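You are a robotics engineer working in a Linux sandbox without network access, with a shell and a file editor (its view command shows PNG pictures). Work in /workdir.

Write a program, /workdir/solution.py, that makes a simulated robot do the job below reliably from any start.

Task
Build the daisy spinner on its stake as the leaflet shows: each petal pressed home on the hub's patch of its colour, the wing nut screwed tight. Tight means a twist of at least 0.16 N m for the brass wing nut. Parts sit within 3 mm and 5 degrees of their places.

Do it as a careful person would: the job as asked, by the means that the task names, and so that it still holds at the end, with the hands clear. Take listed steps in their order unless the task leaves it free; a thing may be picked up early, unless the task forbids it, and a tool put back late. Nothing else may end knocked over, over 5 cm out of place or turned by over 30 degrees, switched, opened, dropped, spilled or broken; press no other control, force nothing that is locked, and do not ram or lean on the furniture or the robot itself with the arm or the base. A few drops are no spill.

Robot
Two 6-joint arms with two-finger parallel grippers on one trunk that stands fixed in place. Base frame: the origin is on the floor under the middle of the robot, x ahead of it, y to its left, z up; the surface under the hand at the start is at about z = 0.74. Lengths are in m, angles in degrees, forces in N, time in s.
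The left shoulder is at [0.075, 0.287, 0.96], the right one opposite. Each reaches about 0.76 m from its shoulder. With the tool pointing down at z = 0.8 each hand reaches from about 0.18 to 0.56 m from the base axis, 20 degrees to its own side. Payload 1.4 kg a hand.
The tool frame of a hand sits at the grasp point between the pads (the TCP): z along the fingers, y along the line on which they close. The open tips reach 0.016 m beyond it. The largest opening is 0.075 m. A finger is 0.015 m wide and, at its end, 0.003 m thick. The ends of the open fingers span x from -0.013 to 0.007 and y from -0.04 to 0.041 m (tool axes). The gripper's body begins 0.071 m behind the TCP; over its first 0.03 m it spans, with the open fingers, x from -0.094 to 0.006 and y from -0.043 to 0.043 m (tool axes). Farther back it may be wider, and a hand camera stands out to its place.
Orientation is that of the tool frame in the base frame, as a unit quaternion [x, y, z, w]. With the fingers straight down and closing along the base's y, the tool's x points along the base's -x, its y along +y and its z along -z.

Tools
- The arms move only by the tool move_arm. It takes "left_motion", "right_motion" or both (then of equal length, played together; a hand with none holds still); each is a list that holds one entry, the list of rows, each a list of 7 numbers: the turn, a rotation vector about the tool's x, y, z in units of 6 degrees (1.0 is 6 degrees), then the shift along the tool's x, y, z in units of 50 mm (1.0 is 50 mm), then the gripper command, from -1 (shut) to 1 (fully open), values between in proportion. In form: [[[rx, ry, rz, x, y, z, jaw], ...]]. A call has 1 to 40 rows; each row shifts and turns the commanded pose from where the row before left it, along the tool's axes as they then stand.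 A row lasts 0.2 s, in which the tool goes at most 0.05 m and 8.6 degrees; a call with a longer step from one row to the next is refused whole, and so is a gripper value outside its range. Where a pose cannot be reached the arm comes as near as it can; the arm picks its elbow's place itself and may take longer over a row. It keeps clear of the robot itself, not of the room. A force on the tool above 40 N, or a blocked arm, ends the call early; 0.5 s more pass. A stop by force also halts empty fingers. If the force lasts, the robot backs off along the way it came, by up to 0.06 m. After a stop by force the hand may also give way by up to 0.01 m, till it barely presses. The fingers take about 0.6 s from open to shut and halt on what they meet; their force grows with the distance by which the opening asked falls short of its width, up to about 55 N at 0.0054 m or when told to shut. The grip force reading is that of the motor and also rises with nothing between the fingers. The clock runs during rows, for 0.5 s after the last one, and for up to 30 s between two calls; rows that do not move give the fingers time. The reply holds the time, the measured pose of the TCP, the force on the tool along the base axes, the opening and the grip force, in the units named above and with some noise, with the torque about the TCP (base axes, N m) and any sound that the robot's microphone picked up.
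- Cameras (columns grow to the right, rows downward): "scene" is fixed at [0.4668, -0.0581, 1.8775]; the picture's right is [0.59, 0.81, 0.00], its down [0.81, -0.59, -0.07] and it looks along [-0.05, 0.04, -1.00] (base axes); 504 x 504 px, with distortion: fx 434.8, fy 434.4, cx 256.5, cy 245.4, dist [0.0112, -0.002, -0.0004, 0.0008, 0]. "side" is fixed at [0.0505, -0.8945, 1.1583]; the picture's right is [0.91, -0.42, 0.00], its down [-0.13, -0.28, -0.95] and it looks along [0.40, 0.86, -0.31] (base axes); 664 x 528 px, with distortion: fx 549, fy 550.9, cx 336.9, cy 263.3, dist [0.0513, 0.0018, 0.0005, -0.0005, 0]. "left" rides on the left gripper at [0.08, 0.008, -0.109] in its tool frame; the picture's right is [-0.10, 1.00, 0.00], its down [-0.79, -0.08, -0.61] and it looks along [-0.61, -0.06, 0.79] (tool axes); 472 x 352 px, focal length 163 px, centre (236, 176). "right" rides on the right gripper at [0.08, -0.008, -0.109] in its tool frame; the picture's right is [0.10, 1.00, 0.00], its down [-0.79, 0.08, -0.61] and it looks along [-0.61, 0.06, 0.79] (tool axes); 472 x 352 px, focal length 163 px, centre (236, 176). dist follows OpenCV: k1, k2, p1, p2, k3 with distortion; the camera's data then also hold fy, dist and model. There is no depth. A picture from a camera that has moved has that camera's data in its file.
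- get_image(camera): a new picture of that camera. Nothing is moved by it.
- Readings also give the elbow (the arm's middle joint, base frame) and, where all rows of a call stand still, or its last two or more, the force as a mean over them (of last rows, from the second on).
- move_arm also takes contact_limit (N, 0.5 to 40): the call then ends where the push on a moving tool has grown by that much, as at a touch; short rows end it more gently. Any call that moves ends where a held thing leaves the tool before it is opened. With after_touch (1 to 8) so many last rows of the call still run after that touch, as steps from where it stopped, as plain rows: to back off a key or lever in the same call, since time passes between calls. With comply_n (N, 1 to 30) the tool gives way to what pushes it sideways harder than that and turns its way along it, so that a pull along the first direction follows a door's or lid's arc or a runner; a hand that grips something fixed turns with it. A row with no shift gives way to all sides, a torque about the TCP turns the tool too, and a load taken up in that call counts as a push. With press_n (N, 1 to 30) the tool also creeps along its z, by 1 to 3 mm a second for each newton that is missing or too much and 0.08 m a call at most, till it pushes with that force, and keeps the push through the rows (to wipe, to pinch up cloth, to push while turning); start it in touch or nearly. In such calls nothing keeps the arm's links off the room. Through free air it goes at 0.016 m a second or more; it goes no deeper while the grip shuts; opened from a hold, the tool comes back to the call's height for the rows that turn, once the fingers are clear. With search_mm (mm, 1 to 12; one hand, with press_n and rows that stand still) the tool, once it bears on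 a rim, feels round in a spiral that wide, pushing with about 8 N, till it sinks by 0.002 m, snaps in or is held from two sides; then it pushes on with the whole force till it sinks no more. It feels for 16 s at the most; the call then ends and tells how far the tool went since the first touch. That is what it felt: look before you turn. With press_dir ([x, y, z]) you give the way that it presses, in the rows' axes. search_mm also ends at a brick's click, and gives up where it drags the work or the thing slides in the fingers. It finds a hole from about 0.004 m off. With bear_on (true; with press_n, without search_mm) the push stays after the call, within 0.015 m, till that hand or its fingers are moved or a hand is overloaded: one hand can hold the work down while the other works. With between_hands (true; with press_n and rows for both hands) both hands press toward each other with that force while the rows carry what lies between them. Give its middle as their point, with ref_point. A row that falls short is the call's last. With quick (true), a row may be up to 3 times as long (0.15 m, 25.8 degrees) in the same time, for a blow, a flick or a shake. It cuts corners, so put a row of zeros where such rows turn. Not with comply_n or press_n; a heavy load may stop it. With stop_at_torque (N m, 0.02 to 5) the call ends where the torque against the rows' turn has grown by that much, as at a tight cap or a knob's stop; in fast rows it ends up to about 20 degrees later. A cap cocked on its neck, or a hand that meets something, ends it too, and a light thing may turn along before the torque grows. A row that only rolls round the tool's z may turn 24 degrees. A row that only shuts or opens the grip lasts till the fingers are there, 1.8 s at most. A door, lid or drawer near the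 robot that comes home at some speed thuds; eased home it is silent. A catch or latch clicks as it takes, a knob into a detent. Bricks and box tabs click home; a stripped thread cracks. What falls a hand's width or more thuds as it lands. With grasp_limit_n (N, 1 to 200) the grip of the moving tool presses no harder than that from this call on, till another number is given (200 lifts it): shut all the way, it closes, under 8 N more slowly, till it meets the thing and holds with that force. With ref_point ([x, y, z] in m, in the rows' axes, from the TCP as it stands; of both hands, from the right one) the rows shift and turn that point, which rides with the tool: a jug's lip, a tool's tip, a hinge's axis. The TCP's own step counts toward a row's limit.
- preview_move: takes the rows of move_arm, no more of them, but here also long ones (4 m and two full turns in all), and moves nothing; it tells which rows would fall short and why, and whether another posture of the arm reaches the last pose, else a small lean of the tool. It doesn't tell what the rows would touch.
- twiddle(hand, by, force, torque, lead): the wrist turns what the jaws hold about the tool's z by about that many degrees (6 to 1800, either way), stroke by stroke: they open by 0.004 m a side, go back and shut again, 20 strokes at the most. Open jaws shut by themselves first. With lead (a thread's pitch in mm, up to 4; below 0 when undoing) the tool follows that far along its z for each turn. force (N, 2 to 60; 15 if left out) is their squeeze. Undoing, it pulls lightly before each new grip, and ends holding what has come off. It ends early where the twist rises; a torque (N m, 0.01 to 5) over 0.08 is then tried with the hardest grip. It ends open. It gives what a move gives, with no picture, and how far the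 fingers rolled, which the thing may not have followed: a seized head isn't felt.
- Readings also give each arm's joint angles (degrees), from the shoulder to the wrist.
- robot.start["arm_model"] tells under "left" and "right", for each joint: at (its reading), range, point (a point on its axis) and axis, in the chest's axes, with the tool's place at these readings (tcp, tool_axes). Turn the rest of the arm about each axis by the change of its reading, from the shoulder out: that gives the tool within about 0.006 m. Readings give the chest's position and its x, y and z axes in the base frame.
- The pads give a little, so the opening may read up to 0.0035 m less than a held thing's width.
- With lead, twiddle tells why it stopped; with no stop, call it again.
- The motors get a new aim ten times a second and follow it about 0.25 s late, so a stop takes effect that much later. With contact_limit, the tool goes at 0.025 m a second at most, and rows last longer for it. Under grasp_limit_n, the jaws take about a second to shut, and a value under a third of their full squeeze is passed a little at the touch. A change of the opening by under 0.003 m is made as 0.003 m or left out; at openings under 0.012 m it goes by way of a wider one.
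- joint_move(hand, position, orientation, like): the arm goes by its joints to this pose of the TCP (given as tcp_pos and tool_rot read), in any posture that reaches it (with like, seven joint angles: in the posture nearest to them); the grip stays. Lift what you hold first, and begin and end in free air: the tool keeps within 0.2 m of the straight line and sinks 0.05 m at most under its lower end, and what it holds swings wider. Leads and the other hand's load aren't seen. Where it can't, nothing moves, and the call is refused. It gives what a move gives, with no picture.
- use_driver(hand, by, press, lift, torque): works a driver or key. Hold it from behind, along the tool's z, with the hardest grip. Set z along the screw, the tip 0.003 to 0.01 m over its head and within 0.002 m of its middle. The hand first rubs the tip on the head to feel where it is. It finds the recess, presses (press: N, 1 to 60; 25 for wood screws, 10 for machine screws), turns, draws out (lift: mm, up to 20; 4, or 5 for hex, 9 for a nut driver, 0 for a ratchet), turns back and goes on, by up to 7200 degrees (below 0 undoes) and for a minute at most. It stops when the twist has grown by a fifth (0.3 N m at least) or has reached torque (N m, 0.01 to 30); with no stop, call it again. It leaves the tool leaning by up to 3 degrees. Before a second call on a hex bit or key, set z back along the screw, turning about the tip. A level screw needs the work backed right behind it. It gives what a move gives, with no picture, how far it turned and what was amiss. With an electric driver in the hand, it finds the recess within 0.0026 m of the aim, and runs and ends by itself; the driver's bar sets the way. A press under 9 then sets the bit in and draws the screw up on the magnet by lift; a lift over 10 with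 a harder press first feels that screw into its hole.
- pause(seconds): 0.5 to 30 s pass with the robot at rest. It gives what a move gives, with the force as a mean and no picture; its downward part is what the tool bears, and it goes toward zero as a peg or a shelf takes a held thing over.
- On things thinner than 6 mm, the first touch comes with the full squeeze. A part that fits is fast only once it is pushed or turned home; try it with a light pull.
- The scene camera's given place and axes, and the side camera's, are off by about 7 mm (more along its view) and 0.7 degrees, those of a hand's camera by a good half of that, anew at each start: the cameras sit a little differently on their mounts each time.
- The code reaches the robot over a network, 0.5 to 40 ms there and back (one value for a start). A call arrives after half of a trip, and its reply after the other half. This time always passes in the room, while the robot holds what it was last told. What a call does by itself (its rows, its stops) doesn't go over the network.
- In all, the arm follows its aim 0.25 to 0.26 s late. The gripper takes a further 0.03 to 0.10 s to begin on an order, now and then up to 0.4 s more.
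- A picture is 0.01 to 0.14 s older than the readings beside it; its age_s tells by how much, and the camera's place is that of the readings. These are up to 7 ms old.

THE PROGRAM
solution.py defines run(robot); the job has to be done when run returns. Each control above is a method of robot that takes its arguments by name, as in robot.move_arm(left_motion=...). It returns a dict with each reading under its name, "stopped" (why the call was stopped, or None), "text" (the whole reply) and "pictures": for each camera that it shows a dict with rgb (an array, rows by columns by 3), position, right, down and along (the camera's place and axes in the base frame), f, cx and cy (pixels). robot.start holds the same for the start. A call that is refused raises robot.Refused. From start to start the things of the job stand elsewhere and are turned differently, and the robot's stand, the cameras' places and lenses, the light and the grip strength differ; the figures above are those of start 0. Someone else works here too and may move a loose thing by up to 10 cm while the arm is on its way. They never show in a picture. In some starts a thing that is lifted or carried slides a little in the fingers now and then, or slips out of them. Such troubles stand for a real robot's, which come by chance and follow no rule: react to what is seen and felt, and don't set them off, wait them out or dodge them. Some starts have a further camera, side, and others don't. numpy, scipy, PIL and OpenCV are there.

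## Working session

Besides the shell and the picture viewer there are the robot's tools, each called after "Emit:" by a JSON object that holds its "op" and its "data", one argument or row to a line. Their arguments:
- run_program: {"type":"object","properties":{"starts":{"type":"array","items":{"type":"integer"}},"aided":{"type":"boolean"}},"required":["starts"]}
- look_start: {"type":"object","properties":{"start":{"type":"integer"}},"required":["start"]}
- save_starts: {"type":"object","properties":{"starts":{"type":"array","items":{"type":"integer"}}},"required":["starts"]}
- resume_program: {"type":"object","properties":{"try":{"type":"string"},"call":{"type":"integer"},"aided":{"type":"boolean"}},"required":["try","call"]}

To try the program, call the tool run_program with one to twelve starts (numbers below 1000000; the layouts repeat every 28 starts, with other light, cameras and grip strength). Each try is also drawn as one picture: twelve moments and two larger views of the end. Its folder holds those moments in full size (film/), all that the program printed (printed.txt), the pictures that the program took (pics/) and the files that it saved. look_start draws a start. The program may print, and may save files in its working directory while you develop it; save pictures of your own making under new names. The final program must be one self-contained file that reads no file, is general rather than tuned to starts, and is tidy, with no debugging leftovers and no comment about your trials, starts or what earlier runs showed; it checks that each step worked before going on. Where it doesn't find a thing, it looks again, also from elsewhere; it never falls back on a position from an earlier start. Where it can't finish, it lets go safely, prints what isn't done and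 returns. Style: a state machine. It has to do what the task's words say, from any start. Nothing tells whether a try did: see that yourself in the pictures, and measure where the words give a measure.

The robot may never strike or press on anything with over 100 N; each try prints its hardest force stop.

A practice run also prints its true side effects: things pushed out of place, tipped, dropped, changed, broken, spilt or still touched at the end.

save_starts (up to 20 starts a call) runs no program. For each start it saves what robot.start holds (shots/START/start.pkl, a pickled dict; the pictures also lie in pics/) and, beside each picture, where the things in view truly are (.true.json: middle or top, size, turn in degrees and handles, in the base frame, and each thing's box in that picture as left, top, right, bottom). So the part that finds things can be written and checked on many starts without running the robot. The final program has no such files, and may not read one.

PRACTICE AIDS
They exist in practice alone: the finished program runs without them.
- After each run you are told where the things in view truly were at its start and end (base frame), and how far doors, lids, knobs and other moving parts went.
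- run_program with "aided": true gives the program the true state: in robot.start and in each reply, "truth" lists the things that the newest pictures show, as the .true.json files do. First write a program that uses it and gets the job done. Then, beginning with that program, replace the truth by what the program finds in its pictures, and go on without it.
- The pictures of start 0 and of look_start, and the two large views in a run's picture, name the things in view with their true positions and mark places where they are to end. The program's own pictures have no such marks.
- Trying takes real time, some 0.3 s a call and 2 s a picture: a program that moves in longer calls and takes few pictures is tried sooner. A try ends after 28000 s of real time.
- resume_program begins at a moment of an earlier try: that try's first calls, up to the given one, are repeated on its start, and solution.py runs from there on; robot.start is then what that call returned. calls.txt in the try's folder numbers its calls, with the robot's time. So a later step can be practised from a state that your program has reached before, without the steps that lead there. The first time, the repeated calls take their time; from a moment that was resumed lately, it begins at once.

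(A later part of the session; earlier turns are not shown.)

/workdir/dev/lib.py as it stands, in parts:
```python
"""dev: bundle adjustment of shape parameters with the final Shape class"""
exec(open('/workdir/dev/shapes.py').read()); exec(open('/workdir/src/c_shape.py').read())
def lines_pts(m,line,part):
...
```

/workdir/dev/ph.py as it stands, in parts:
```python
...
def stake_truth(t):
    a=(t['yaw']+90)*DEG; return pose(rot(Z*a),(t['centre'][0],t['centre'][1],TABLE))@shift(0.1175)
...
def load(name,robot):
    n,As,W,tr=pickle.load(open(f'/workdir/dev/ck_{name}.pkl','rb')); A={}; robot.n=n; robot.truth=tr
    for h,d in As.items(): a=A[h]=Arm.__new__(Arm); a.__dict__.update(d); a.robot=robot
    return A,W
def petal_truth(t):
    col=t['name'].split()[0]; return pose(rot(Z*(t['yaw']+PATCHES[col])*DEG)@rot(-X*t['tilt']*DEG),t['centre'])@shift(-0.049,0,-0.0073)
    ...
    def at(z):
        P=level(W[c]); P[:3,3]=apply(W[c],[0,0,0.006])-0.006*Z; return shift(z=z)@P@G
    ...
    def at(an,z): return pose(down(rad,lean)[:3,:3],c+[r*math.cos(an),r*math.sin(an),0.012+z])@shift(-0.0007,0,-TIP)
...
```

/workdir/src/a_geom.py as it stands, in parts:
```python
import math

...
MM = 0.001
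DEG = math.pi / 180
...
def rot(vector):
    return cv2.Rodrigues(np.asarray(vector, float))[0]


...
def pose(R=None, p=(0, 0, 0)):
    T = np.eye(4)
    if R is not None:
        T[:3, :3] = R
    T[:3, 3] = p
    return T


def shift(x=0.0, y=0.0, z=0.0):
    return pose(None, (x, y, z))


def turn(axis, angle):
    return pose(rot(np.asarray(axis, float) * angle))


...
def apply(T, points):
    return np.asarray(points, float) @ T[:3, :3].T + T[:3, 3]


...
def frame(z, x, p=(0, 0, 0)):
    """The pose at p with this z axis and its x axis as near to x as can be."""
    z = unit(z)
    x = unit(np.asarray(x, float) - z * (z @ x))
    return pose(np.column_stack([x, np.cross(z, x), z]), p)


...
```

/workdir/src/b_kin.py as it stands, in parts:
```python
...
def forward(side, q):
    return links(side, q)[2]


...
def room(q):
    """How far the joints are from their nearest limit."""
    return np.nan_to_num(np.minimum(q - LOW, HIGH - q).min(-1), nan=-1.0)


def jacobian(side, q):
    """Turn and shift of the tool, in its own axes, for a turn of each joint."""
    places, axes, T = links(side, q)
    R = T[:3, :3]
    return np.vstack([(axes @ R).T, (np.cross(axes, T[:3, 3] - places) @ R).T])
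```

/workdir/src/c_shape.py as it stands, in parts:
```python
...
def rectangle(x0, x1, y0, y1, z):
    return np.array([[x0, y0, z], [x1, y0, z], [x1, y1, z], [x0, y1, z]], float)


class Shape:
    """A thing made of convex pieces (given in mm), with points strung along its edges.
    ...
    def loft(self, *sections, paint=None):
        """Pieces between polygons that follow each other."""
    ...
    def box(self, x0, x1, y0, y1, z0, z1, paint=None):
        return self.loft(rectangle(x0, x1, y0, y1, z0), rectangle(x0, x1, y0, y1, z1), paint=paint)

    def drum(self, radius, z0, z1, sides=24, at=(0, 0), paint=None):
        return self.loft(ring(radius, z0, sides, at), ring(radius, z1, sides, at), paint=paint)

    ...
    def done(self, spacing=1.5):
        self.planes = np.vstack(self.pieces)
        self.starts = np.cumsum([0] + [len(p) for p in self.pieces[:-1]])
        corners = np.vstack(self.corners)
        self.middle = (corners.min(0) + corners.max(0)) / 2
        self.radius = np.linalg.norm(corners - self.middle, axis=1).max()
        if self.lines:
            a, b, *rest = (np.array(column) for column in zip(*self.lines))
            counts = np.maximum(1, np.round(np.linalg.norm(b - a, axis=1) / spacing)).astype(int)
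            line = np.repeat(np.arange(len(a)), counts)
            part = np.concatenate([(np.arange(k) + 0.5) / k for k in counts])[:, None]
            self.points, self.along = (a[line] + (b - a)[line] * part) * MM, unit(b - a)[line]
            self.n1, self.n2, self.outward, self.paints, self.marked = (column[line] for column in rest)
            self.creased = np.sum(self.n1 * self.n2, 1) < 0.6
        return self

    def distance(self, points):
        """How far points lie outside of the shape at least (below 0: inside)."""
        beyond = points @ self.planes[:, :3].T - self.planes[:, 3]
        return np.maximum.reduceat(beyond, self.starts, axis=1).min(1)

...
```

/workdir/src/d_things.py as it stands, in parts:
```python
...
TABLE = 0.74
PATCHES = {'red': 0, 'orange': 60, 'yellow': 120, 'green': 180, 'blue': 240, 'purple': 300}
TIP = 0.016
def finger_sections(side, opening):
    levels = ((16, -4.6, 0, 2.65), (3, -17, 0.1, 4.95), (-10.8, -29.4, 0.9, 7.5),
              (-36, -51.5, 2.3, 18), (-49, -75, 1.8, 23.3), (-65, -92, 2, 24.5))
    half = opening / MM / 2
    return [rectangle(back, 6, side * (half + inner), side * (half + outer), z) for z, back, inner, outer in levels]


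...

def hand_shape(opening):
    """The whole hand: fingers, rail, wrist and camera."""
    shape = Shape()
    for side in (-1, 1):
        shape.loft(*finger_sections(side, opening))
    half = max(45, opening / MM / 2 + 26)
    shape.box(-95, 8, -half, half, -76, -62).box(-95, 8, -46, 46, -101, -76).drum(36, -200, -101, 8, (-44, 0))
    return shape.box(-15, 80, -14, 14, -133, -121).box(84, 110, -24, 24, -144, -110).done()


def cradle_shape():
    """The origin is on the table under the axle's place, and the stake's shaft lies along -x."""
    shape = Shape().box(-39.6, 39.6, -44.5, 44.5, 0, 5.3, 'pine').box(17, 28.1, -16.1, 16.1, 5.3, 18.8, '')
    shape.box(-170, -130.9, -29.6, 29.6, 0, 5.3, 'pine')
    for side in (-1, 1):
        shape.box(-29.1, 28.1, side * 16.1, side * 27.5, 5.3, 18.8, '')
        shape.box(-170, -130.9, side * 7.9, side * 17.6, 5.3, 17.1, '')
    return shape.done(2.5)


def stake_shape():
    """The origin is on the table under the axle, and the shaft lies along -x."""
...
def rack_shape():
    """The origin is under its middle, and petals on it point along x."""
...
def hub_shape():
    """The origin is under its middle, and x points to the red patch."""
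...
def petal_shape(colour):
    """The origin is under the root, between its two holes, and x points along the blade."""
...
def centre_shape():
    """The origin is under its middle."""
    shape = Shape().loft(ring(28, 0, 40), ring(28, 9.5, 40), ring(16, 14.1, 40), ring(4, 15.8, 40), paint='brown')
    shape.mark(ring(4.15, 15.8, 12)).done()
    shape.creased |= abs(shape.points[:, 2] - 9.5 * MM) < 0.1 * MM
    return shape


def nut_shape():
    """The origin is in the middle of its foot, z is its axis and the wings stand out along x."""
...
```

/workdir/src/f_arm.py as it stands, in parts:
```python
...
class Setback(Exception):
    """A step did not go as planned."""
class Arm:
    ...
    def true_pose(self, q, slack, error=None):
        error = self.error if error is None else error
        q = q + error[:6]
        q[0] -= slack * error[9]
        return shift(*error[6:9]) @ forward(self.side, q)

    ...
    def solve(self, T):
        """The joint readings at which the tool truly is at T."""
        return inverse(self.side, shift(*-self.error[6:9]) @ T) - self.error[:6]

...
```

View /workdir/view/a.png

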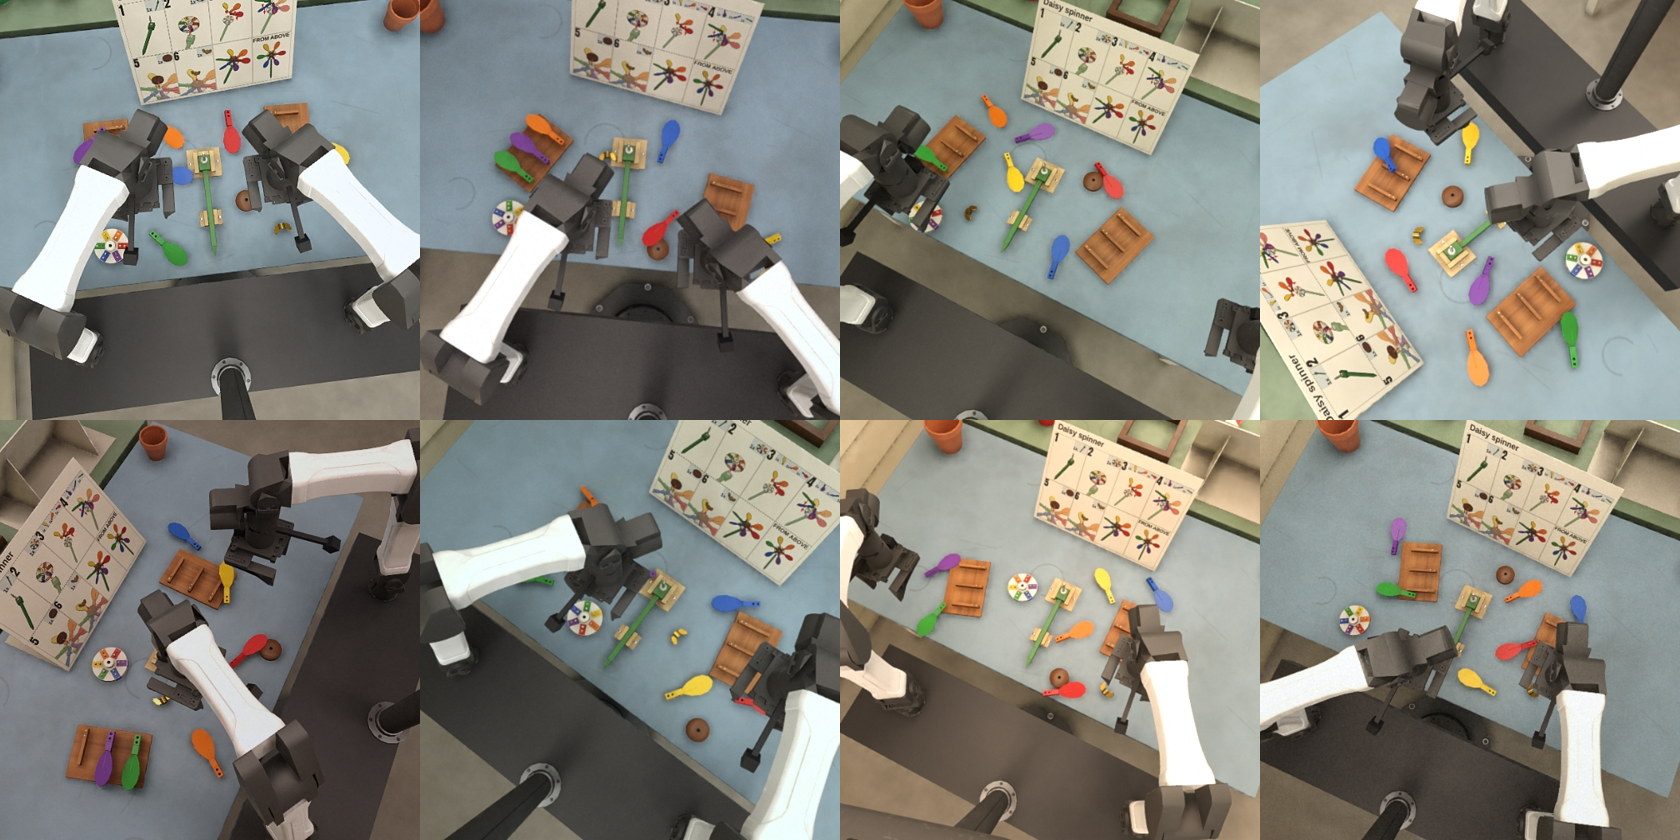

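```bash
cd /workdir && python3 - <<'E'
s=open('src/c_shape.py').read()
s=s.replace('''    def distance(self, points):''','''    def cloud(self, spacing):
        """Points spread over the shape's pieces, this many mm apart at the most."""
        points = []
        for corners in self.corners:
            A, B = np.split(corners, 2)
            for s in np.linspace(0, 1, 2 + int(np.linalg.norm(A - B, axis=1).max() / MM / spacing)):
                section = A + s * (B - A)
                for polygon in [section] + [section / 2 + section.mean(0) / 2] * (s in (0, 1)):
                    for a, b in zip(polygon, np.roll(polygon, -1, 0)):
                        points.append(np.linspace(a, b, 1 + int(np.linalg.norm(a - b) / MM / spacing), endpoint=False))
        points = np.vstack(points)
        return points[np.unique(np.round(points / (0.5 * spacing * MM)), axis=0, return_index=True)[1]]

    def distance(self, points):''')
s=s.replace('''        corners = np.vstack(self.corners)
        self.middle = (corners.min(0) + corners.max(0)) / 2
        self.radius = np.linalg.norm(corners - self.middle, axis=1).max()
''','''        self.hull = np.vstack(self.corners)
        self.middle = (self.hull.min(0) + self.hull.max(0)) / 2
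        self.radius = np.linalg.norm(self.hull - self.middle, axis=1).max()
''')
open('src/c_shape.py','w').write(s)
s=open('src/d_things.py').read()
a=s.index('def hand_shape'); b=s.index('def cradle_shape')
s=s[:a]+'''def palm_shape(opening):
    """The hand without its fingers: rail, wrist and camera."""
    half = max(45, opening / MM / 2 + 26)
    shape = Shape().box(-95, 8, -half, half, -76, -62).box(-95, 8, -46, 46, -101, -76).drum(36, -200, -101, 8, (-44, 0))
    return shape.box(-15, 80, -14, 14, -133, -121).box(84, 110, -24, 24, -144, -110).done()


def robot_shape():
    """The robot's platform and trunk, in the base frame."""
    return Shape().box(-200, 155, -480, 480, 0, 900).box(-200, 75, -75, 75, 0, 1600).done()


def leaflet_shape():
    """The origin is on the table under the middle of its lower edge, and it leans back along x."""
    def level(x0, z):
        return rectangle(x0, 193, -210, 210, z)

    return Shape().loft(level(0, 0), level(185, 265)).done()


'''+s[b:]
s+='''SHAPES = {'robot': robot_shape(), 'leaflet': leaflet_shape(), 'cradle': cradle_shape(), 'stake': stake_shape(),
          'left rack': rack_shape(), 'right rack': rack_shape(), 'hub': hub_shape(), 'centre': centre_shape(),
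          'nut': nut_shape(), 'rotor': Shape().drum(142, 40, 67, 24).done(),
          **{colour: petal_shape(colour) for colour in PATCHES}}


'''
open('src/d_things.py','w').write(s)
E
cat > src/g_plan.py <<'E'
# ------------------------------------------------------------ room to move

CELL, CORNER, CELLS = 0.002, np.array([-0.1, -0.8]), np.array([550, 800])
# For each grade of room, the clearance (mm) of fingers and load to the side and below, and that of the palm.
GRADES = ((0, 0, 4), (2, 0.5, 8), (4, 1, 14), (14, 16, 22))
TIGHT, FAIR, AMPLE, PASSING = range(4)
HOVER = 0.05


def top_view(shape, T):
    """The height of a shape's top over the cells of the map (0 beside it), and the cells that this tile takes."""
    def span(corners):
        cells = (apply(T, corners)[:, :2] - CORNER) / CELL
        return np.clip([cells.min(0) - 1, cells.max(0) + 2], 0, CELLS).astype(int)

    first, last = span(shape.hull)
    tile = np.zeros(last - first, np.float32)
    for planes, corners in zip(shape.pieces, shape.corners):
        (i0, j0), (i1, j1) = span(corners)
        normals = planes[:, :3] @ T[:3, :3].T
        cells = CORNER + CELL * (np.moveaxis(np.mgrid[i0:i1, j0:j1], 0, 2) + 0.5)
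        heights = (planes[:, 3] + normals @ T[:3, 3] + 0.7 * MM - cells @ normals[:, :2].T) / (normals[:, 2] + 1e-9)
        up = normals[:, 2] + 1e-9 > 0
        top, bottom = heights[..., up].min(2), heights[..., ~up].max(2)
        part = tile[i0 - first[0]:i1 - first[0], j0 - first[1]:j1 - first[1]]
        np.maximum(part, np.where(top >= bottom, top, 0), out=part)
    return tile, np.s_[first[0]:last[0], first[1]:last[1]]


@functools.lru_cache(64)
def tile_of(name, place):
    return top_view(SHAPES[name], np.frombuffer(place).reshape(4, 4))


@functools.lru_cache(None)
def cloud_of(name):
    return SHAPES[name].cloud(5)


@functools.lru_cache(None)
def hand_clouds(*openings):
    """Points on the fingers at these openings (mm), and on the palm."""
    fingers = [Shape().loft(*finger_sections(side, opening * MM)[levels]).done().cloud(spacing)
               for opening in openings for side in (-1, 1) for levels, spacing in ((np.s_[:3], 3.5), (np.s_[2:], 7))]
    return np.vstack(fingers), palm_shape(max(openings) * MM).cloud(16)


class Relief:
    """The heights of the table and the things on it, each also widened by some margins."""

    def __init__(self, places):
        heights = np.full(CELLS, TABLE, np.float32)
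        for name, T in places.items():
            tile, cells = tile_of(name, T.tobytes())
            np.maximum(heights[cells], tile, out=heights[cells])
        self.widened = {0: heights}
        for step in range(1, 12):
            heights = cv2.dilate(heights, cv2.getStructuringElement(cv2.MORPH_CROSS if step % 2 == 0 else cv2.MORPH_RECT, (3, 3)))
            if any(2 * step in (grade[0], grade[2]) for grade in GRADES):
                self.widened[2 * step] = heights

    def depths(self, poses, points, margins):
        """How deep the points dip into the relief at each pose, for each (side, below) margin in mm."""
        depths = np.empty((len(poses), len(margins)))
        for first in range(0, len(poses), 200):
            T = poses[first:first + 200].astype(np.float32)
            x, y, z = np.moveaxis(T[:, :3, :3] @ points.T.astype(np.float32) + T[:, :3, 3:], 1, 0)
            i, j = (np.clip(((v - np.float32(CORNER[k])) / np.float32(CELL)).astype(np.int32), 0, CELLS[k] - 1)
                    for k, v in enumerate((x, y)))
            cells = i * np.int32(CELLS[1]) + j
            for k, (side, below) in enumerate(margins):
                depths[first:first + 200, k] = (self.widened[side].ravel()[cells] - z).max(1) + below * MM
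        return depths

    def lack(self, poses, openings, grades, load=None):
        """How much room the hand lacks at each pose for each grade; below 0 it has that room."""
        fingers, palm = hand_clouds(*(round(opening / MM) for opening in openings))
        fingers = fingers if load is None else np.vstack([fingers, load])
        return np.maximum(self.depths(poses, fingers, [GRADES[g][:2] for g in grades]),
                          self.depths(poses, palm, [GRADES[g][2:] * 2 for g in grades]))


def covers(upper, lower, places):
    """Whether one thing lies or hangs over another."""
    (a, a_cells), (b, b_cells) = (tile_of(name, places[name].tobytes()) for name in (upper, lower))
    shared = [(max(p.start, q.start), min(p.stop, q.stop)) for p, q in zip(a_cells, b_cells)]
    if any(start >= stop for start, stop in shared):
        return False
    a, b = (tile[tuple(slice(start - c.start, stop - c.start) for (start, stop), c in zip(shared, cells))]
            for tile, cells in ((a, a_cells), (b, b_cells)))
    both = (a > 0) & (b > 0)
    return bool(both.sum() > 12 and np.mean(a[both] - b[both]) > 0)


def strain(arm, poses):
    """What it costs to reach poses and to hover over them: nothing with room in all joints, endless out of reach."""
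    least = np.minimum(room(arm.solve(poses)), room(arm.solve(shift(z=HOVER) @ poses)) + 2 * DEG) / DEG
    return np.where(least > 3, 1.5 * np.exp((3 - least) / 4), np.inf)


def effort(arm, relief, poses, openings):
    """What it costs to bring the hand to each of these poses from above."""
    costs = strain(arm, poses)
    near = np.isfinite(costs)
    short = relief.lack(poses[near], openings, (TIGHT, FAIR, AMPLE)) > 0
    costs[near] += np.where(short[:, 0], np.inf, 3.0 * short[:, 1] + short[:, 2])
    return costs


def raised(side, q, up, back):
    """The joints with the tool higher and nearer to the turret, and the wrist bent as before."""
    q = q.copy()
    goal = forward(side, q)[:3, 3] + (-back * math.cos(q[0]), -back * math.sin(q[0]), up)
    for _ in range(4):
        T = forward(side, q)
        J = T[:3, :3] @ jacobian(side, q)[3:, 1:3]
        q[1:3] += np.linalg.solve(J.T @ J + 1e-4 * np.eye(2), J.T @ (goal - T[:3, 3]))
        q[1:3] = np.clip(q[1:3], LOW[1:3] + 3 * DEG, HIGH[1:3] - 3 * DEG)
    return q


def ways(arm, relief, goal, load=None):
    """Ways from where the arm stands to a posture that touch nothing, the shortest and roomiest first."""
    start, found = arm.joints, []
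    lifts = ((0, 0), (0.03, 0), (0.07, 0.01), (0.12, 0.04), (0.06, -0.05), (0.18, 0))
    for first, second in [(a, b) for a in lifts for b in lifts if a == b or (0, 0) in (a, b)]:
        stops = [start, raised(arm.side, start, *first), raised(arm.side, goal, *second), goal]
        way = [q for a, b in zip(stops, stops[1:]) if abs(a - b).max() > 1e-3 for q in arm.arc(b, a)] or [goal]
        steps = np.array([start] + way)
        samples = np.vstack([steps[:-1] + s * np.diff(steps, axis=0) for s in (0.25, 0.5, 0.75, 1)])
        lack = relief.lack(np.array([arm.true_pose(q, 0) for q in samples]), (arm.width, arm.opening), (TIGHT, PASSING), load)
        ends = relief.lack(np.array([arm.pose, arm.true_pose(goal, 0)]), (arm.width, arm.opening), (TIGHT, PASSING), load)
        if lack[:, 0].max() <= max(0, ends[0, 0]):
            found.append((len(way) + 60 * np.maximum(lack[:, 1], 0).sum() + 1500 * max(0, lack[:, 1].max() - max(0, *ends[:, 1])), way))
            if lack[:, 1].max() <= 0 and first == second:
                break
    return [way for _, way in sorted(found, key=lambda option: option[0])]


# ------------------------------------------------------- grips and regrips

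def tool_pose(yaw, pitch, tips=(0, 0, 0)):
    """The tool's pose with its fingertips at a point. With no yaw and a positive pitch they lean ahead, along x."""
    return pose(rot(Z * yaw) @ rot(-Y * pitch) @ np.diag([-1.0, 1, -1]), tips) @ shift(-0.7 * MM, 0, -TIP)


@dataclass
class Grip:
    """A way to hold a part: the tool's pose in the part's frame, and the opening (m) before and after shutting."""
    pose: np.ndarray
    opening: float
    width: float
    force: float
    cost: float
    for_building: bool


@functools.lru_cache(None)
def grips_for(name):
    grips = []

    def add(yaw, pitch, tips, opening, width, force, cost, for_building, deeper=0.0):
        T = tool_pose(yaw * DEG, pitch * DEG, np.array(tips) * MM) @ shift(z=deeper * MM)
        fingers, palm = (SHAPES[name].distance(apply(T, cloud)).min() for cloud in hand_clouds(opening))
        if fingers > 1 * MM and palm > 5 * MM:
            grips.append(Grip(T, opening * MM, width * MM, force, cost, for_building))

    if name == 'nut':
        for yaw in (90, 270):
            for pitch in range(-130, 131, 10):
                add(yaw, pitch, (0, 0, 20.2), 58, 45.2, 20, 0.5, False, deeper=4)
        for yaw in (0, 180):
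            for pitch in (-15, 0, 12, 24, 36):
                add(yaw, pitch, (0, 0, 4 + abs(pitch) / 24), 31, 16.5, 30, (pitch / 25) ** 2, True)
    elif name in PATCHES:
        for yaw in (0, 180):
            for pitch in (-25, -12, 0, 12, 24, 36, 46):
                for x, opening, cost in ((1, 28, 0), (1, 22, 1.5), (13, 28, 0.3), (24, 28, 0.5), (24, 22, 2)):
                    add(yaw, pitch, (x, 0, 5 + abs(pitch) / 46), opening, 13.3, 200, cost + (pitch / 35) ** 2, x == 1 and -20 < pitch < 40)
    else:
        for yaw in range(0, 360, 30):
            for pitch in (-15, 0, 14, 28, 40):
                if name == 'hub':
                    add(yaw, pitch, (0, 0, 16 + abs(pitch) / 40), 31, 23, 30, (pitch / 30) ** 2 + (0.5 if yaw % 60 else 0), True)
                else:
                    for opening, cost in ((70, 0), (64, 1.5)):
                        add(yaw, pitch, (0, 0, 4 + abs(pitch) / 40), opening, 53.5, 30, cost + (pitch / 35) ** 2, True)
    return grips


def set_down(name, T):
    """A pose raised or lowered till the thing stands on the table."""
    return shift(z=TABLE - apply(T, SHAPES[name].hull)[:, 2].min()) @ T


@functools.lru_cache(None)
def rests_for(name):
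    """How a part can rest on the table, about the origin, and from which poses it settles into that (with a cost)."""
    def resting(axis, *angles):
        poses = [set_down(name, turn(axis, angle * DEG) @ shift(-SHAPES[name].middle[0])) for angle, _ in angles]
        return poses[0], [(T, cost) for T, (_, cost) in zip(poses, angles)]

    if name == 'nut':
        return [resting(X, (0, 0), (10, 0.5), (-10, 0.5), (19, 1.5), (-19, 1.5)), resting(X, (90, 0))]
    return [resting(X, (-13, 0), (0, 0.3)) if name in PATCHES else resting(X, (0, 0))]


def stances(name, T):
    """The poses into which the shutting fingers can bring a part that lies at T, each with a cost."""
    if name not in PATCHES:
        return [(T, 0.0)]
    roll = math.atan2(T[2, 1], T[2, 2])
    options = []
    for by in sorted({0, *np.clip(np.array([-roll / 2, -roll]), -32 * DEG, 32 * DEG)}, key=abs):
        options.append((T @ shift(z=0.00575) @ turn(X, by) @ shift(z=-0.00575), abs(by) / (13 * DEG) + ((roll + by) / (30 * DEG)) ** 2))
    return options


REGRIP = 6.0


class Route:
    """The cheapest way to bring a part to one of its goals, if need be by setting it down to take it anew."""

    def __init__(self, name, arms, places, goals, goal_places, spots):
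        self.name, self.arms, self.grips = name, arms, grips_for(name)
        self.goals, self.spots = goals, spots
        places = {other: T for other, T in places.items() if other != name}
        self.relief, self.goal_relief = Relief(places), Relief(goal_places)
        self.spot_relief = Relief({**places, 'rotor': places['stake']})
        self.rests, self.values = None, None

    def efforts(self, arm, relief, poses, grips):
        """The cost of each grip on the part at each pose."""
        costs = np.empty((len(poses), len(grips)))
        for opening, width in {(grip.opening, grip.width) for grip in grips}:
            k = [i for i, grip in enumerate(grips) if (grip.opening, grip.width) == (opening, width)]
            tools = np.asarray(poses)[:, None] @ np.array([grips[i].pose for i in k])
            costs[:, k] = effort(arm, relief, tools.reshape(-1, 4, 4), (opening, width + 0.004)).reshape(len(poses), -1)
        return costs

    def building(self, arm, grips):
        """The cost of building the part in with each grip, at each goal."""
        costs = self.efforts(arm, self.goal_relief, [T for T, _ in self.goals], grips)
        return costs + np.array([[cost] for _, cost in self.goals]) + [0 if grip.for_building else np.inf for grip in grips]

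    def setting_down(self, arm, grips):
        """The cost of setting the part down with each grip, at each free place and from each of its poses there."""
        return self.efforts(arm, self.spot_relief, self.drops, grips) + self.drop_costs[:, None]

    def find_rests(self):
        """Finds the free places to set the part down, and the cost of going on from each."""
        if self.rests is not None:
            return
        rests, drops = [], []
        for rest, options in rests_for(self.name):
            frames = np.array([pose(rot(Z * yaw * DEG), (x, y, 0)) for x, y in self.spots for yaw in range(0, 360, 30)])
            crowded = self.spot_relief.depths(shift(z=0.002) @ frames @ rest, cloud_of(self.name), ((8, 0), (14, 0))) > 0
            for place, near in zip(frames[~crowded[:, 0]], crowded[~crowded[:, 0], 1]):
                drops += [(place @ T, cost + near, len(rests)) for T, cost in options]
                rests.append(place @ rest)
        if not rests:
            raise Setback(f'there is no free place to set down the {self.name}')
        self.rests = np.array(rests)
        self.drops, self.drop_costs, self.drop_rests = (np.array(column) for column in zip(*drops))
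        own = np.array([grip.cost for grip in self.grips])
        self.puts = {arm: self.setting_down(arm, self.grips) for arm in self.arms}
        first = np.unique(self.drop_rests, return_index=True)[1]
        takes = {arm: self.puts[arm][first] + own for arm in self.arms}
        builds = {arm: self.building(arm, self.grips).min(0) for arm in self.arms}
        self.values = np.full(len(rests), np.inf)
        for _ in range(3):
            onward = {arm: np.minimum(builds[arm], self.relaying(self.puts[arm]).min(0)) for arm in self.arms}
            self.values = np.min([(takes[arm] + onward[arm]).min(1) for arm in self.arms], axis=0)

    def relaying(self, puts):
        return REGRIP + puts + self.values[self.drop_rests, None]

    def best_take(self, T, aside=False, banned=()):
        """The arm, grip and stance with which to take the part, and the cost of the whole route."""
        poses, extras = zip(*stances(self.name, T))
        takes = np.array([self.efforts(arm, self.relief, poses, self.grips) + np.array(extras)[:, None]
                          + [np.inf if (arm, i) in banned else grip.cost for i, grip in enumerate(self.grips)]
                          for arm in self.arms])
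        onward = np.array([self.building(arm, self.grips).min(0) + (np.inf if aside else 0) for arm in self.arms])
        if np.isfinite(takes).any() and (takes + onward[:, None]).min() > takes.min() + REGRIP:
            self.find_rests()
            onward = np.minimum(onward, [self.relaying(self.puts[arm]).min(0) for arm in self.arms])
        costs = takes + onward[:, None]
        arm, stance, grip = np.unravel_index(costs.argmin(), costs.shape)
        return self.arms[arm], int(grip), poses[stance], float(costs.min())

    def best_put(self, arm, grip, aside=False):
        """Where to bring the held part: the index of a goal, or else the poses to let it go at and to find it at."""
        builds = self.building(arm, [grip])[:, 0] + (np.inf if aside else 0)
        if builds.min() > REGRIP:
            self.find_rests()
            relays = self.relaying(self.setting_down(arm, [grip]))[:, 0]
            if relays.min() < builds.min():
                return None, self.drops[relays.argmin()], self.rests[self.drop_rests[relays.argmin()]]
        if not np.isfinite(builds.min()):
            raise Setback(f'the {self.name} cannot be put anywhere with this grip')
        return int(builds.argmin()), None, None


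def free_spots(places, count=36):
    """Well spread places on the table with the most room around them."""
    heights = Relief({**places, 'rotor': places['stake']}).widened[0]
    x, y = np.moveaxis(CORNER + CELL * (np.moveaxis(np.indices(CELLS), 0, 2) + 0.5), 2, 0)
    bare = (heights <= TABLE + 1e-4) & (x > 0.19) & (x < 0.72) & (abs(y) < 0.52)
    around = np.minimum(cv2.distanceTransform(bare.astype(np.uint8), cv2.DIST_L2, 5) * CELL, 0.07)
    merit = np.where((around > 0.03) & (x < 0.62) & (abs(y) < 0.42), around - 0.12 * np.hypot(x - 0.33, y), -np.inf)
    spots = []
    while len(spots) < count and np.isfinite(merit.max()):
        k = np.unravel_index(merit.argmax(), merit.shape)
        spots.append((x[k], y[k]))
        merit[np.hypot(x - x[k], y - y[k]) < 0.04] = -np.inf
    return spots


E
sed -i 's/^import math$/import functools\nimport math\nfrom dataclasses import dataclass/; /ConvexHull/d' src/a_geom.py
cat > dev/t_plan.py <<'E'
exec(open('/workdir/dev/ph.py').read())
TR=pickle.load(open('/workdir/dev/truths.pkl','rb'))
class FA(Arm):
    def __init__(s,side): s.side=side; s.error=USUAL_ERROR.copy()
ARMS=[FA(h) for h in SIDES]
def world(tr):
    W={'robot':np.eye(4)}; W['stake']=W['cradle']=stake_truth(tr['spinner stake'])
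    for n,t in tr.items():
        c=np.array(t['centre']); R=rot(Z*t['yaw']*DEG)
        if n.endswith(' petal'): W[n.split()[0]]=petal_truth(t)
        elif 'rack' in n: W[n.split()[0]+' rack']=pose(R,(*c[:2],TABLE))
        elif 'hub' in n: W['hub']=pose(R,(*c[:2],TABLE))
        elif 'centre' in n: W['centre']=pose(R,(*c[:2],c[2]-0.008))
        elif 'nut' in n: W['nut']=pose(R@rot(X*90*DEG),c)@shift(z=-0.0125)
        elif 'leaflet' in n: W['leaflet']=pose(R@rot(Z*90*DEG),(*c[:2],TABLE))@shift(-0.0965)
    return W
SEAT=shift(0.0291,0,0.0118)
def goals_for(n,W):
    S=W['stake']; G={k:W[k] for k in ('robot','stake','cradle','leaflet') if k in W}
    if n in PATCHES: G['hub']=S@shift(z=0.036); return [(S@shift(z=0.036)@turn(Z,math.pi)@SEAT,0)],G
    z={'hub':0.036,'centre':0.06,'nut':0.089}[n]
    if n!='hub': G['rotor']=S@shift(z=-0.008)
    return [(S@shift(z=z)@turn(Z,a*DEG),0) for a in range(0,360,15)],G
if __name__=='__main__':
  for n in ('red','hub','centre','nut'): print(n,len(grips_for(n)),len(cloud_of(n)))
  print([len(c) for c in hand_clouds(28,17)])
  for k in eval(sys.argv[1]):
    W=world(TR[k]); t0=time.time(); spots=free_spots(W); out=[]
    for n in ['hub','yellow','orange','red','purple','blue','green','centre','nut']:
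        if n not in W: out.append(n+' ?'); continue
        g,G=goals_for(n,W); r=Route(n,ARMS,W,g,G,spots); a,i,P,c=r.best_take(W[n]); 
        cov=[m for m in W if m!=n and m in list(PATCHES)+['hub','centre','nut'] and covers(m,n,W)]
        out.append('%s%s %s%.1f%s'%(n[:3],'*' if covers('rotor',n,dict(W,rotor=W['stake'])) else '',a.side[0].upper(),c,'<'+cov[0] if cov else ''))
    print(k,len(spots),'%.1fs'%(time.time()-t0),' | '.join(out),flush=True)
E
python3 dev/t_plan.py 'range(28)'
```

```text
red 65 242
hub 42 870
centre 84 372
nut 64 212
[2790, 388]
0 36 3.9s hub R0.9 | yel R1.0 | ora L0.5 | red* R4.0 | pur L1.5 | blu R12.0 | gre* L7.5 | cen* R0.6 | nut* Linf
1 36 5.5s hub L0.2 | yel R7.6 | ora L0.1 | red R0.5 | pur* L7.1 | blu* R1.2 | gre L0.3 | cen* R0.6 | nut R13.8
2 36 4.9s hub L0.2 | yel R0.3 | ora* Linf | red* R1.0 | pur L6.9 | blu* L1.7 | gre R0.3 | cen* R0.2 | nut R14.0
3 36 5.9s hub* L0.2 | yel R1.4 | ora L0.2 | red R8.4 | pur* L6.2 | blu L1.1 | gre L2.1 | cen* L0.0 | nut L11.5
4 36 12.1s hub L2.3 | yel R6.8 | ora* Linf | red R9.5 | pur L9.2 | blu* R7.7 | gre L1.2 | cen L2.3 | nut R8.0
5 36 9.1s hub L0.9 | yel R9.2 | ora L7.3 | red L0.5 | pur L6.5 | blu* L7.6 | gre L6.5 | cen L1.9<red | nut* Linf
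6 36 5.9s hub* R0.2 | yel* R0.3 | ora* R6.3 | red R8.0 | pur L11.4 | blu* R1.5 | gre L1.0 | cen* R0.1<blue | nut R9.3
7 36 7.4s hub L0.2 | yel* L0.3 | ora L0.0 | red* L7.0 | pur L0.0 | blu R6.2 | gre L0.0 | cen* L0.2 | nut R7.1
8 36 5.8s hub L0.9 | yel R11.2 | ora* L8.5 | red Linf<centre | pur L1.8 | blu R9.8 | gre L3.1 | cen L0.6 | nut* Linf
9 36 9.6s hub L0.9 | yel* L1.0 | ora Linf | red Linf<centre | pur* L8.6 | blu L6.3 | gre L6.1 | cen* L1.3 | nut L9.2
10 36 6.5s hub L0.3 | yel L0.8 | ora L0.5 | red* Linf | pur* L6.3 | blu R15.4 | gre L0.2 | cen* L0.1 | nut* L9.4
11 36 4.3s hub L0.2 | yel Linf | ora L0.1 | red* R6.6 | pur* L1.8 | blu* L1.5 | gre L1.6 | cen R0.3<yellow | nut R7.5
12 36 8.0s hub L0.9 | yel R7.2 | ora R1.5 | red* R6.8 | pur* Linf | blu R8.6 | gre* R2.2 | cen R0.6 | nut L8.0
13 36 7.0s hub* L0.9 | yel R0.6 | ora L6.4 | red R3.3 | pur L0.1 | blu R6.5 | gre L0.1 | cen Linf<red | nut* L13.8
14 36 8.2s hub L0.9 | yel R6.5 | ora* Linf | red L1.0<centre | pur* L6.7 | blu R7.5 | gre L2.7 | cen L0.6 | nut* R15.6
15 36 8.2s hub L1.6 | yel R1.6 | ora* Linf | red* R9.6 | pur* L1.6 | blu R9.0 | gre L11.6 | cen L1.3 | nut* R10.1
16 36 8.0s hub R0.2 | yel R0.1 | ora* R10.5 | red* R6.3 | pur L0.5 | blu R8.2 | gre L0.5 | cen R0.1 | nut R7.9
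17 36 12.4s hub* L0.9 | yel R6.7 | ora* L6.8 | red L6.7 | pur L7.4 | blu R6.7 | gre L1.0 | cen* L0.6 | nut R10.7
18 36 4.6s hub L0.2 | yel R2.1 | ora Linf | red R4.2 | pur* L7.9 | blu* R1.0 | gre L0.3 | cen R0.6 | nut* R8.9
19 36 3.9s hub L0.9 | yel* R2.1 | ora L1.0 | red R1.1 | pur L0.5 | blu R1.6 | gre* L1.6 | cen Linf<yellow | nut* R15.6
20 36 5.5s hub L0.2 | yel R6.9 | ora* L0.6 | red* L0.3 | pur* L0.3 | blu* L0.9 | gre L0.0 | cen R1.3 | nut R10.6
21 36 7.4s hub* L0.2 | yel* R7.1 | ora* R2.3 | red R1.8 | pur L2.6 | blu R9.3 | gre L2.6 | cen L0.3<red | nut R9.5
22 36 8.5s hub L0.2 | yel* L1.0 | ora L7.2 | red R6.7 | pur* L13.6 | blu R3.6 | gre L0.5 | cen L0.2 | nut L8.5
23 36 6.5s hub L0.2 | yel L1.6 | ora L1.0 | red Linf | pur* L6.5 | blu* R1.4 | gre L6.3 | cen L0.2 | nut R7.3
24 36 5.0s hub Linf | yel R1.0 | ora* L1.0 | red* L0.3 | pur L7.8 | blu L1.7 | gre L0.0 | cen L0.0 | nut* L11.2
25 36 7.2s hub* L0.8 | yel R1.1 | ora L7.2 | red* R2.5 | pur L0.3 | blu R8.3 | gre L0.2 | cen L0.0 | nut R13.6
26 36 13.7s hub L0.5 | yel L0.3 | ora* L8.1 | red R8.5 | pur L6.4 | blu R8.2 | gre L12.8 | cen* R1.4 | nut R9.9
27 36 6.6s hub L0.5 | yel L1.0 | ora L0.3 | red R0.8 | pur* L6.3 | blu Linf | gre L6.1 | cen* R1.3 | nut R14.4
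```

```bash
cd /workdir && cat > dev/t_plan2.py <<'E'
__name__='x'
exec(open('/workdir/dev/t_plan.py').read())
COL=dict(red=(220,60,60),orange=(240,140,40),yellow=(240,210,50),green=(70,160,60),blue=(70,100,200),purple=(140,80,160),centre=(120,70,50),nut=(255,255,0),hub=(240,240,240),stake=(40,110,40),cradle=(210,180,120),leaflet=(200,200,200),robot=(50,50,50))
def topmap(W):
    H=np.zeros(CELLS,np.float32); im=np.zeros((*CELLS,3),np.uint8)+np.uint8([120,140,160])
    for n,T in W.items():
        t,c=top_view(SHAPES[n],T); m=t>H[c]; H[c][m]=t[m]; im[c][m]=np.clip(np.array(COL.get(n,(170,100,60)))*(0.8+8*(t[m,None]-TABLE).clip(0,0.05)),0,255)
    return im
if len(sys.argv)>1:
  ims=[]
  for k,n in eval(sys.argv[1]):
    W=world(TR[k]); g,G=goals_for(n,W); r=Route(n,ARMS,W,g,G,free_spots(W)); P=[p for p,_ in stances(n,W[n])]
    tk=[np.isfinite(r.efforts(a,r.relief,P,r.grips)).sum() for a in ARMS]; ik=[np.isfinite(r.efforts(a,Relief({}),P,r.grips)).sum() for a in ARMS]
    t=[v for kk,v in TR[k].items() if n in kk][0]
    print(k,n,t['centre'],t['yaw'],t['tilt'],t['foot_top_z'],'takes',tk,'bare',ik)
    im=topmap(W); i,j=((apply(W[n],SHAPES[n].middle)[:2]-CORNER)/CELL).astype(int); im=cv2.resize(im[i-50:i+50,j-50:j+50][::-1,::-1],(320,320),interpolation=cv2.INTER_NEAREST); cv2.putText(im,f'{k} {n}',(4,14),0,0.5,(255,255,255)); ims.append(im)
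  tile(ims,5)
E
python3 dev/t_plan2.py "[(0,'nut'),(2,'orange'),(4,'orange'),(5,'nut'),(8,'red'),(8,'nut'),(9,'orange'),(9,'red'),(10,'red'),(11,'yellow'),(12,'purple'),(13,'centre'),(14,'orange'),(15,'orange'),(18,'orange'),(19,'centre'),(23,'red'),(24,'hub'),(27,'blue')]"
```

```text
0 nut [0.469, 0.051, 0.748] 112.0 90 [0.74, 0.757] takes [np.int64(0), np.int64(0)] bare [np.int64(5), np.int64(3)]
2 orange [0.573, 0.092, 0.748] 158.0 13 [0.722, 0.774] takes [np.int64(0), np.int64(0)] bare [np.int64(15), np.int64(6)]
4 orange [0.729, -0.022, 0.748] 137.0 13 [0.722, 0.774] takes [np.int64(0), np.int64(0)] bare [np.int64(0), np.int64(0)]
5 nut [0.558, 0.155, 0.748] -81.0 90 [0.74, 0.757] takes [np.int64(0), np.int64(0)] bare [np.int64(4), np.int64(0)]
8 red [0.394, -0.033, 0.748] 176.0 13 [0.73, 0.766] takes [np.int64(0), np.int64(0)] bare [np.int64(49), np.int64(75)]
8 nut [0.668, 0.125, 0.748] -47.0 90 [0.74, 0.757] takes [np.int64(0), np.int64(0)] bare [np.int64(0), np.int64(0)]
9 orange [0.688, 0.379, 0.748] -180.0 13 [0.722, 0.774] takes [np.int64(0), np.int64(0)] bare [np.int64(0), np.int64(0)]
9 red [0.638, -0.017, 0.748] -122.0 22 [0.727, 0.77] takes [np.int64(0), np.int64(0)] bare [np.int64(0), np.int64(0)]
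10 red [0.593, 0.005, 0.748] -96.0 13 [0.73, 0.766] takes [np.int64(0), np.int64(0)] bare [np.int64(0), np.int64(0)]
11 yellow [0.238, -0.153, 0.749] -47.0 50 [0.695, 0.803] takes [np.int64(0), np.int64(0)] bare [np.int64(28), np.int64(24)]
12 purple [0.633, 0.128, 0.749] -1.0 18 [0.723, 0.776] takes [np.int64(0), np.int64(0)] bare [np.int64(20), np.int64(0)]
13 centre [0.247, -0.085, 0.748] 26.0 0 [0.74, 0.756] takes [np.int64(0), np.int64(0)] bare [np.int64(47), np.int64(54)]
14 orange [0.684, 0.106, 0.748] 165.0 13 [0.722, 0.774] takes [np.int64(0), np.int64(0)] bare [np.int64(0), np.int64(0)]
15 orange [0.693, 0.04, 0.748] 1.0 13 [0.722, 0.774] takes [np.int64(0), np.int64(0)] bare [np.int64(0), np.int64(0)]
18 orange [0.558, 0.326, 0.756] -145.0 69 [0.698, 0.813] takes [np.int64(0), np.int64(0)] bare [np.int64(0), np.int64(0)]
19 centre [0.437, -0.062, 0.748] 155.0 0 [0.74, 0.756] takes [np.int64(0), np.int64(0)] bare [np.int64(26), np.int64(47)]
23 red [0.549, -0.188, 0.756] -79.0 51 [0.722, 0.79] takes [np.int64(0), np.int64(0)] bare [np.int64(0), np.int64(0)]
24 hub [0.208, 0.193, 0.752] 86.0 0 [0.74, 0.764] takes [np.int64(0), np.int64(0)] bare [np.int64(19), np.int64(18)]
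27 blue [0.651, -0.107, 0.748] -1.0 13 [0.722, 0.774] takes [np.int64(0), np.int64(0)] bare [np.int64(0), np.int64(2)]
```

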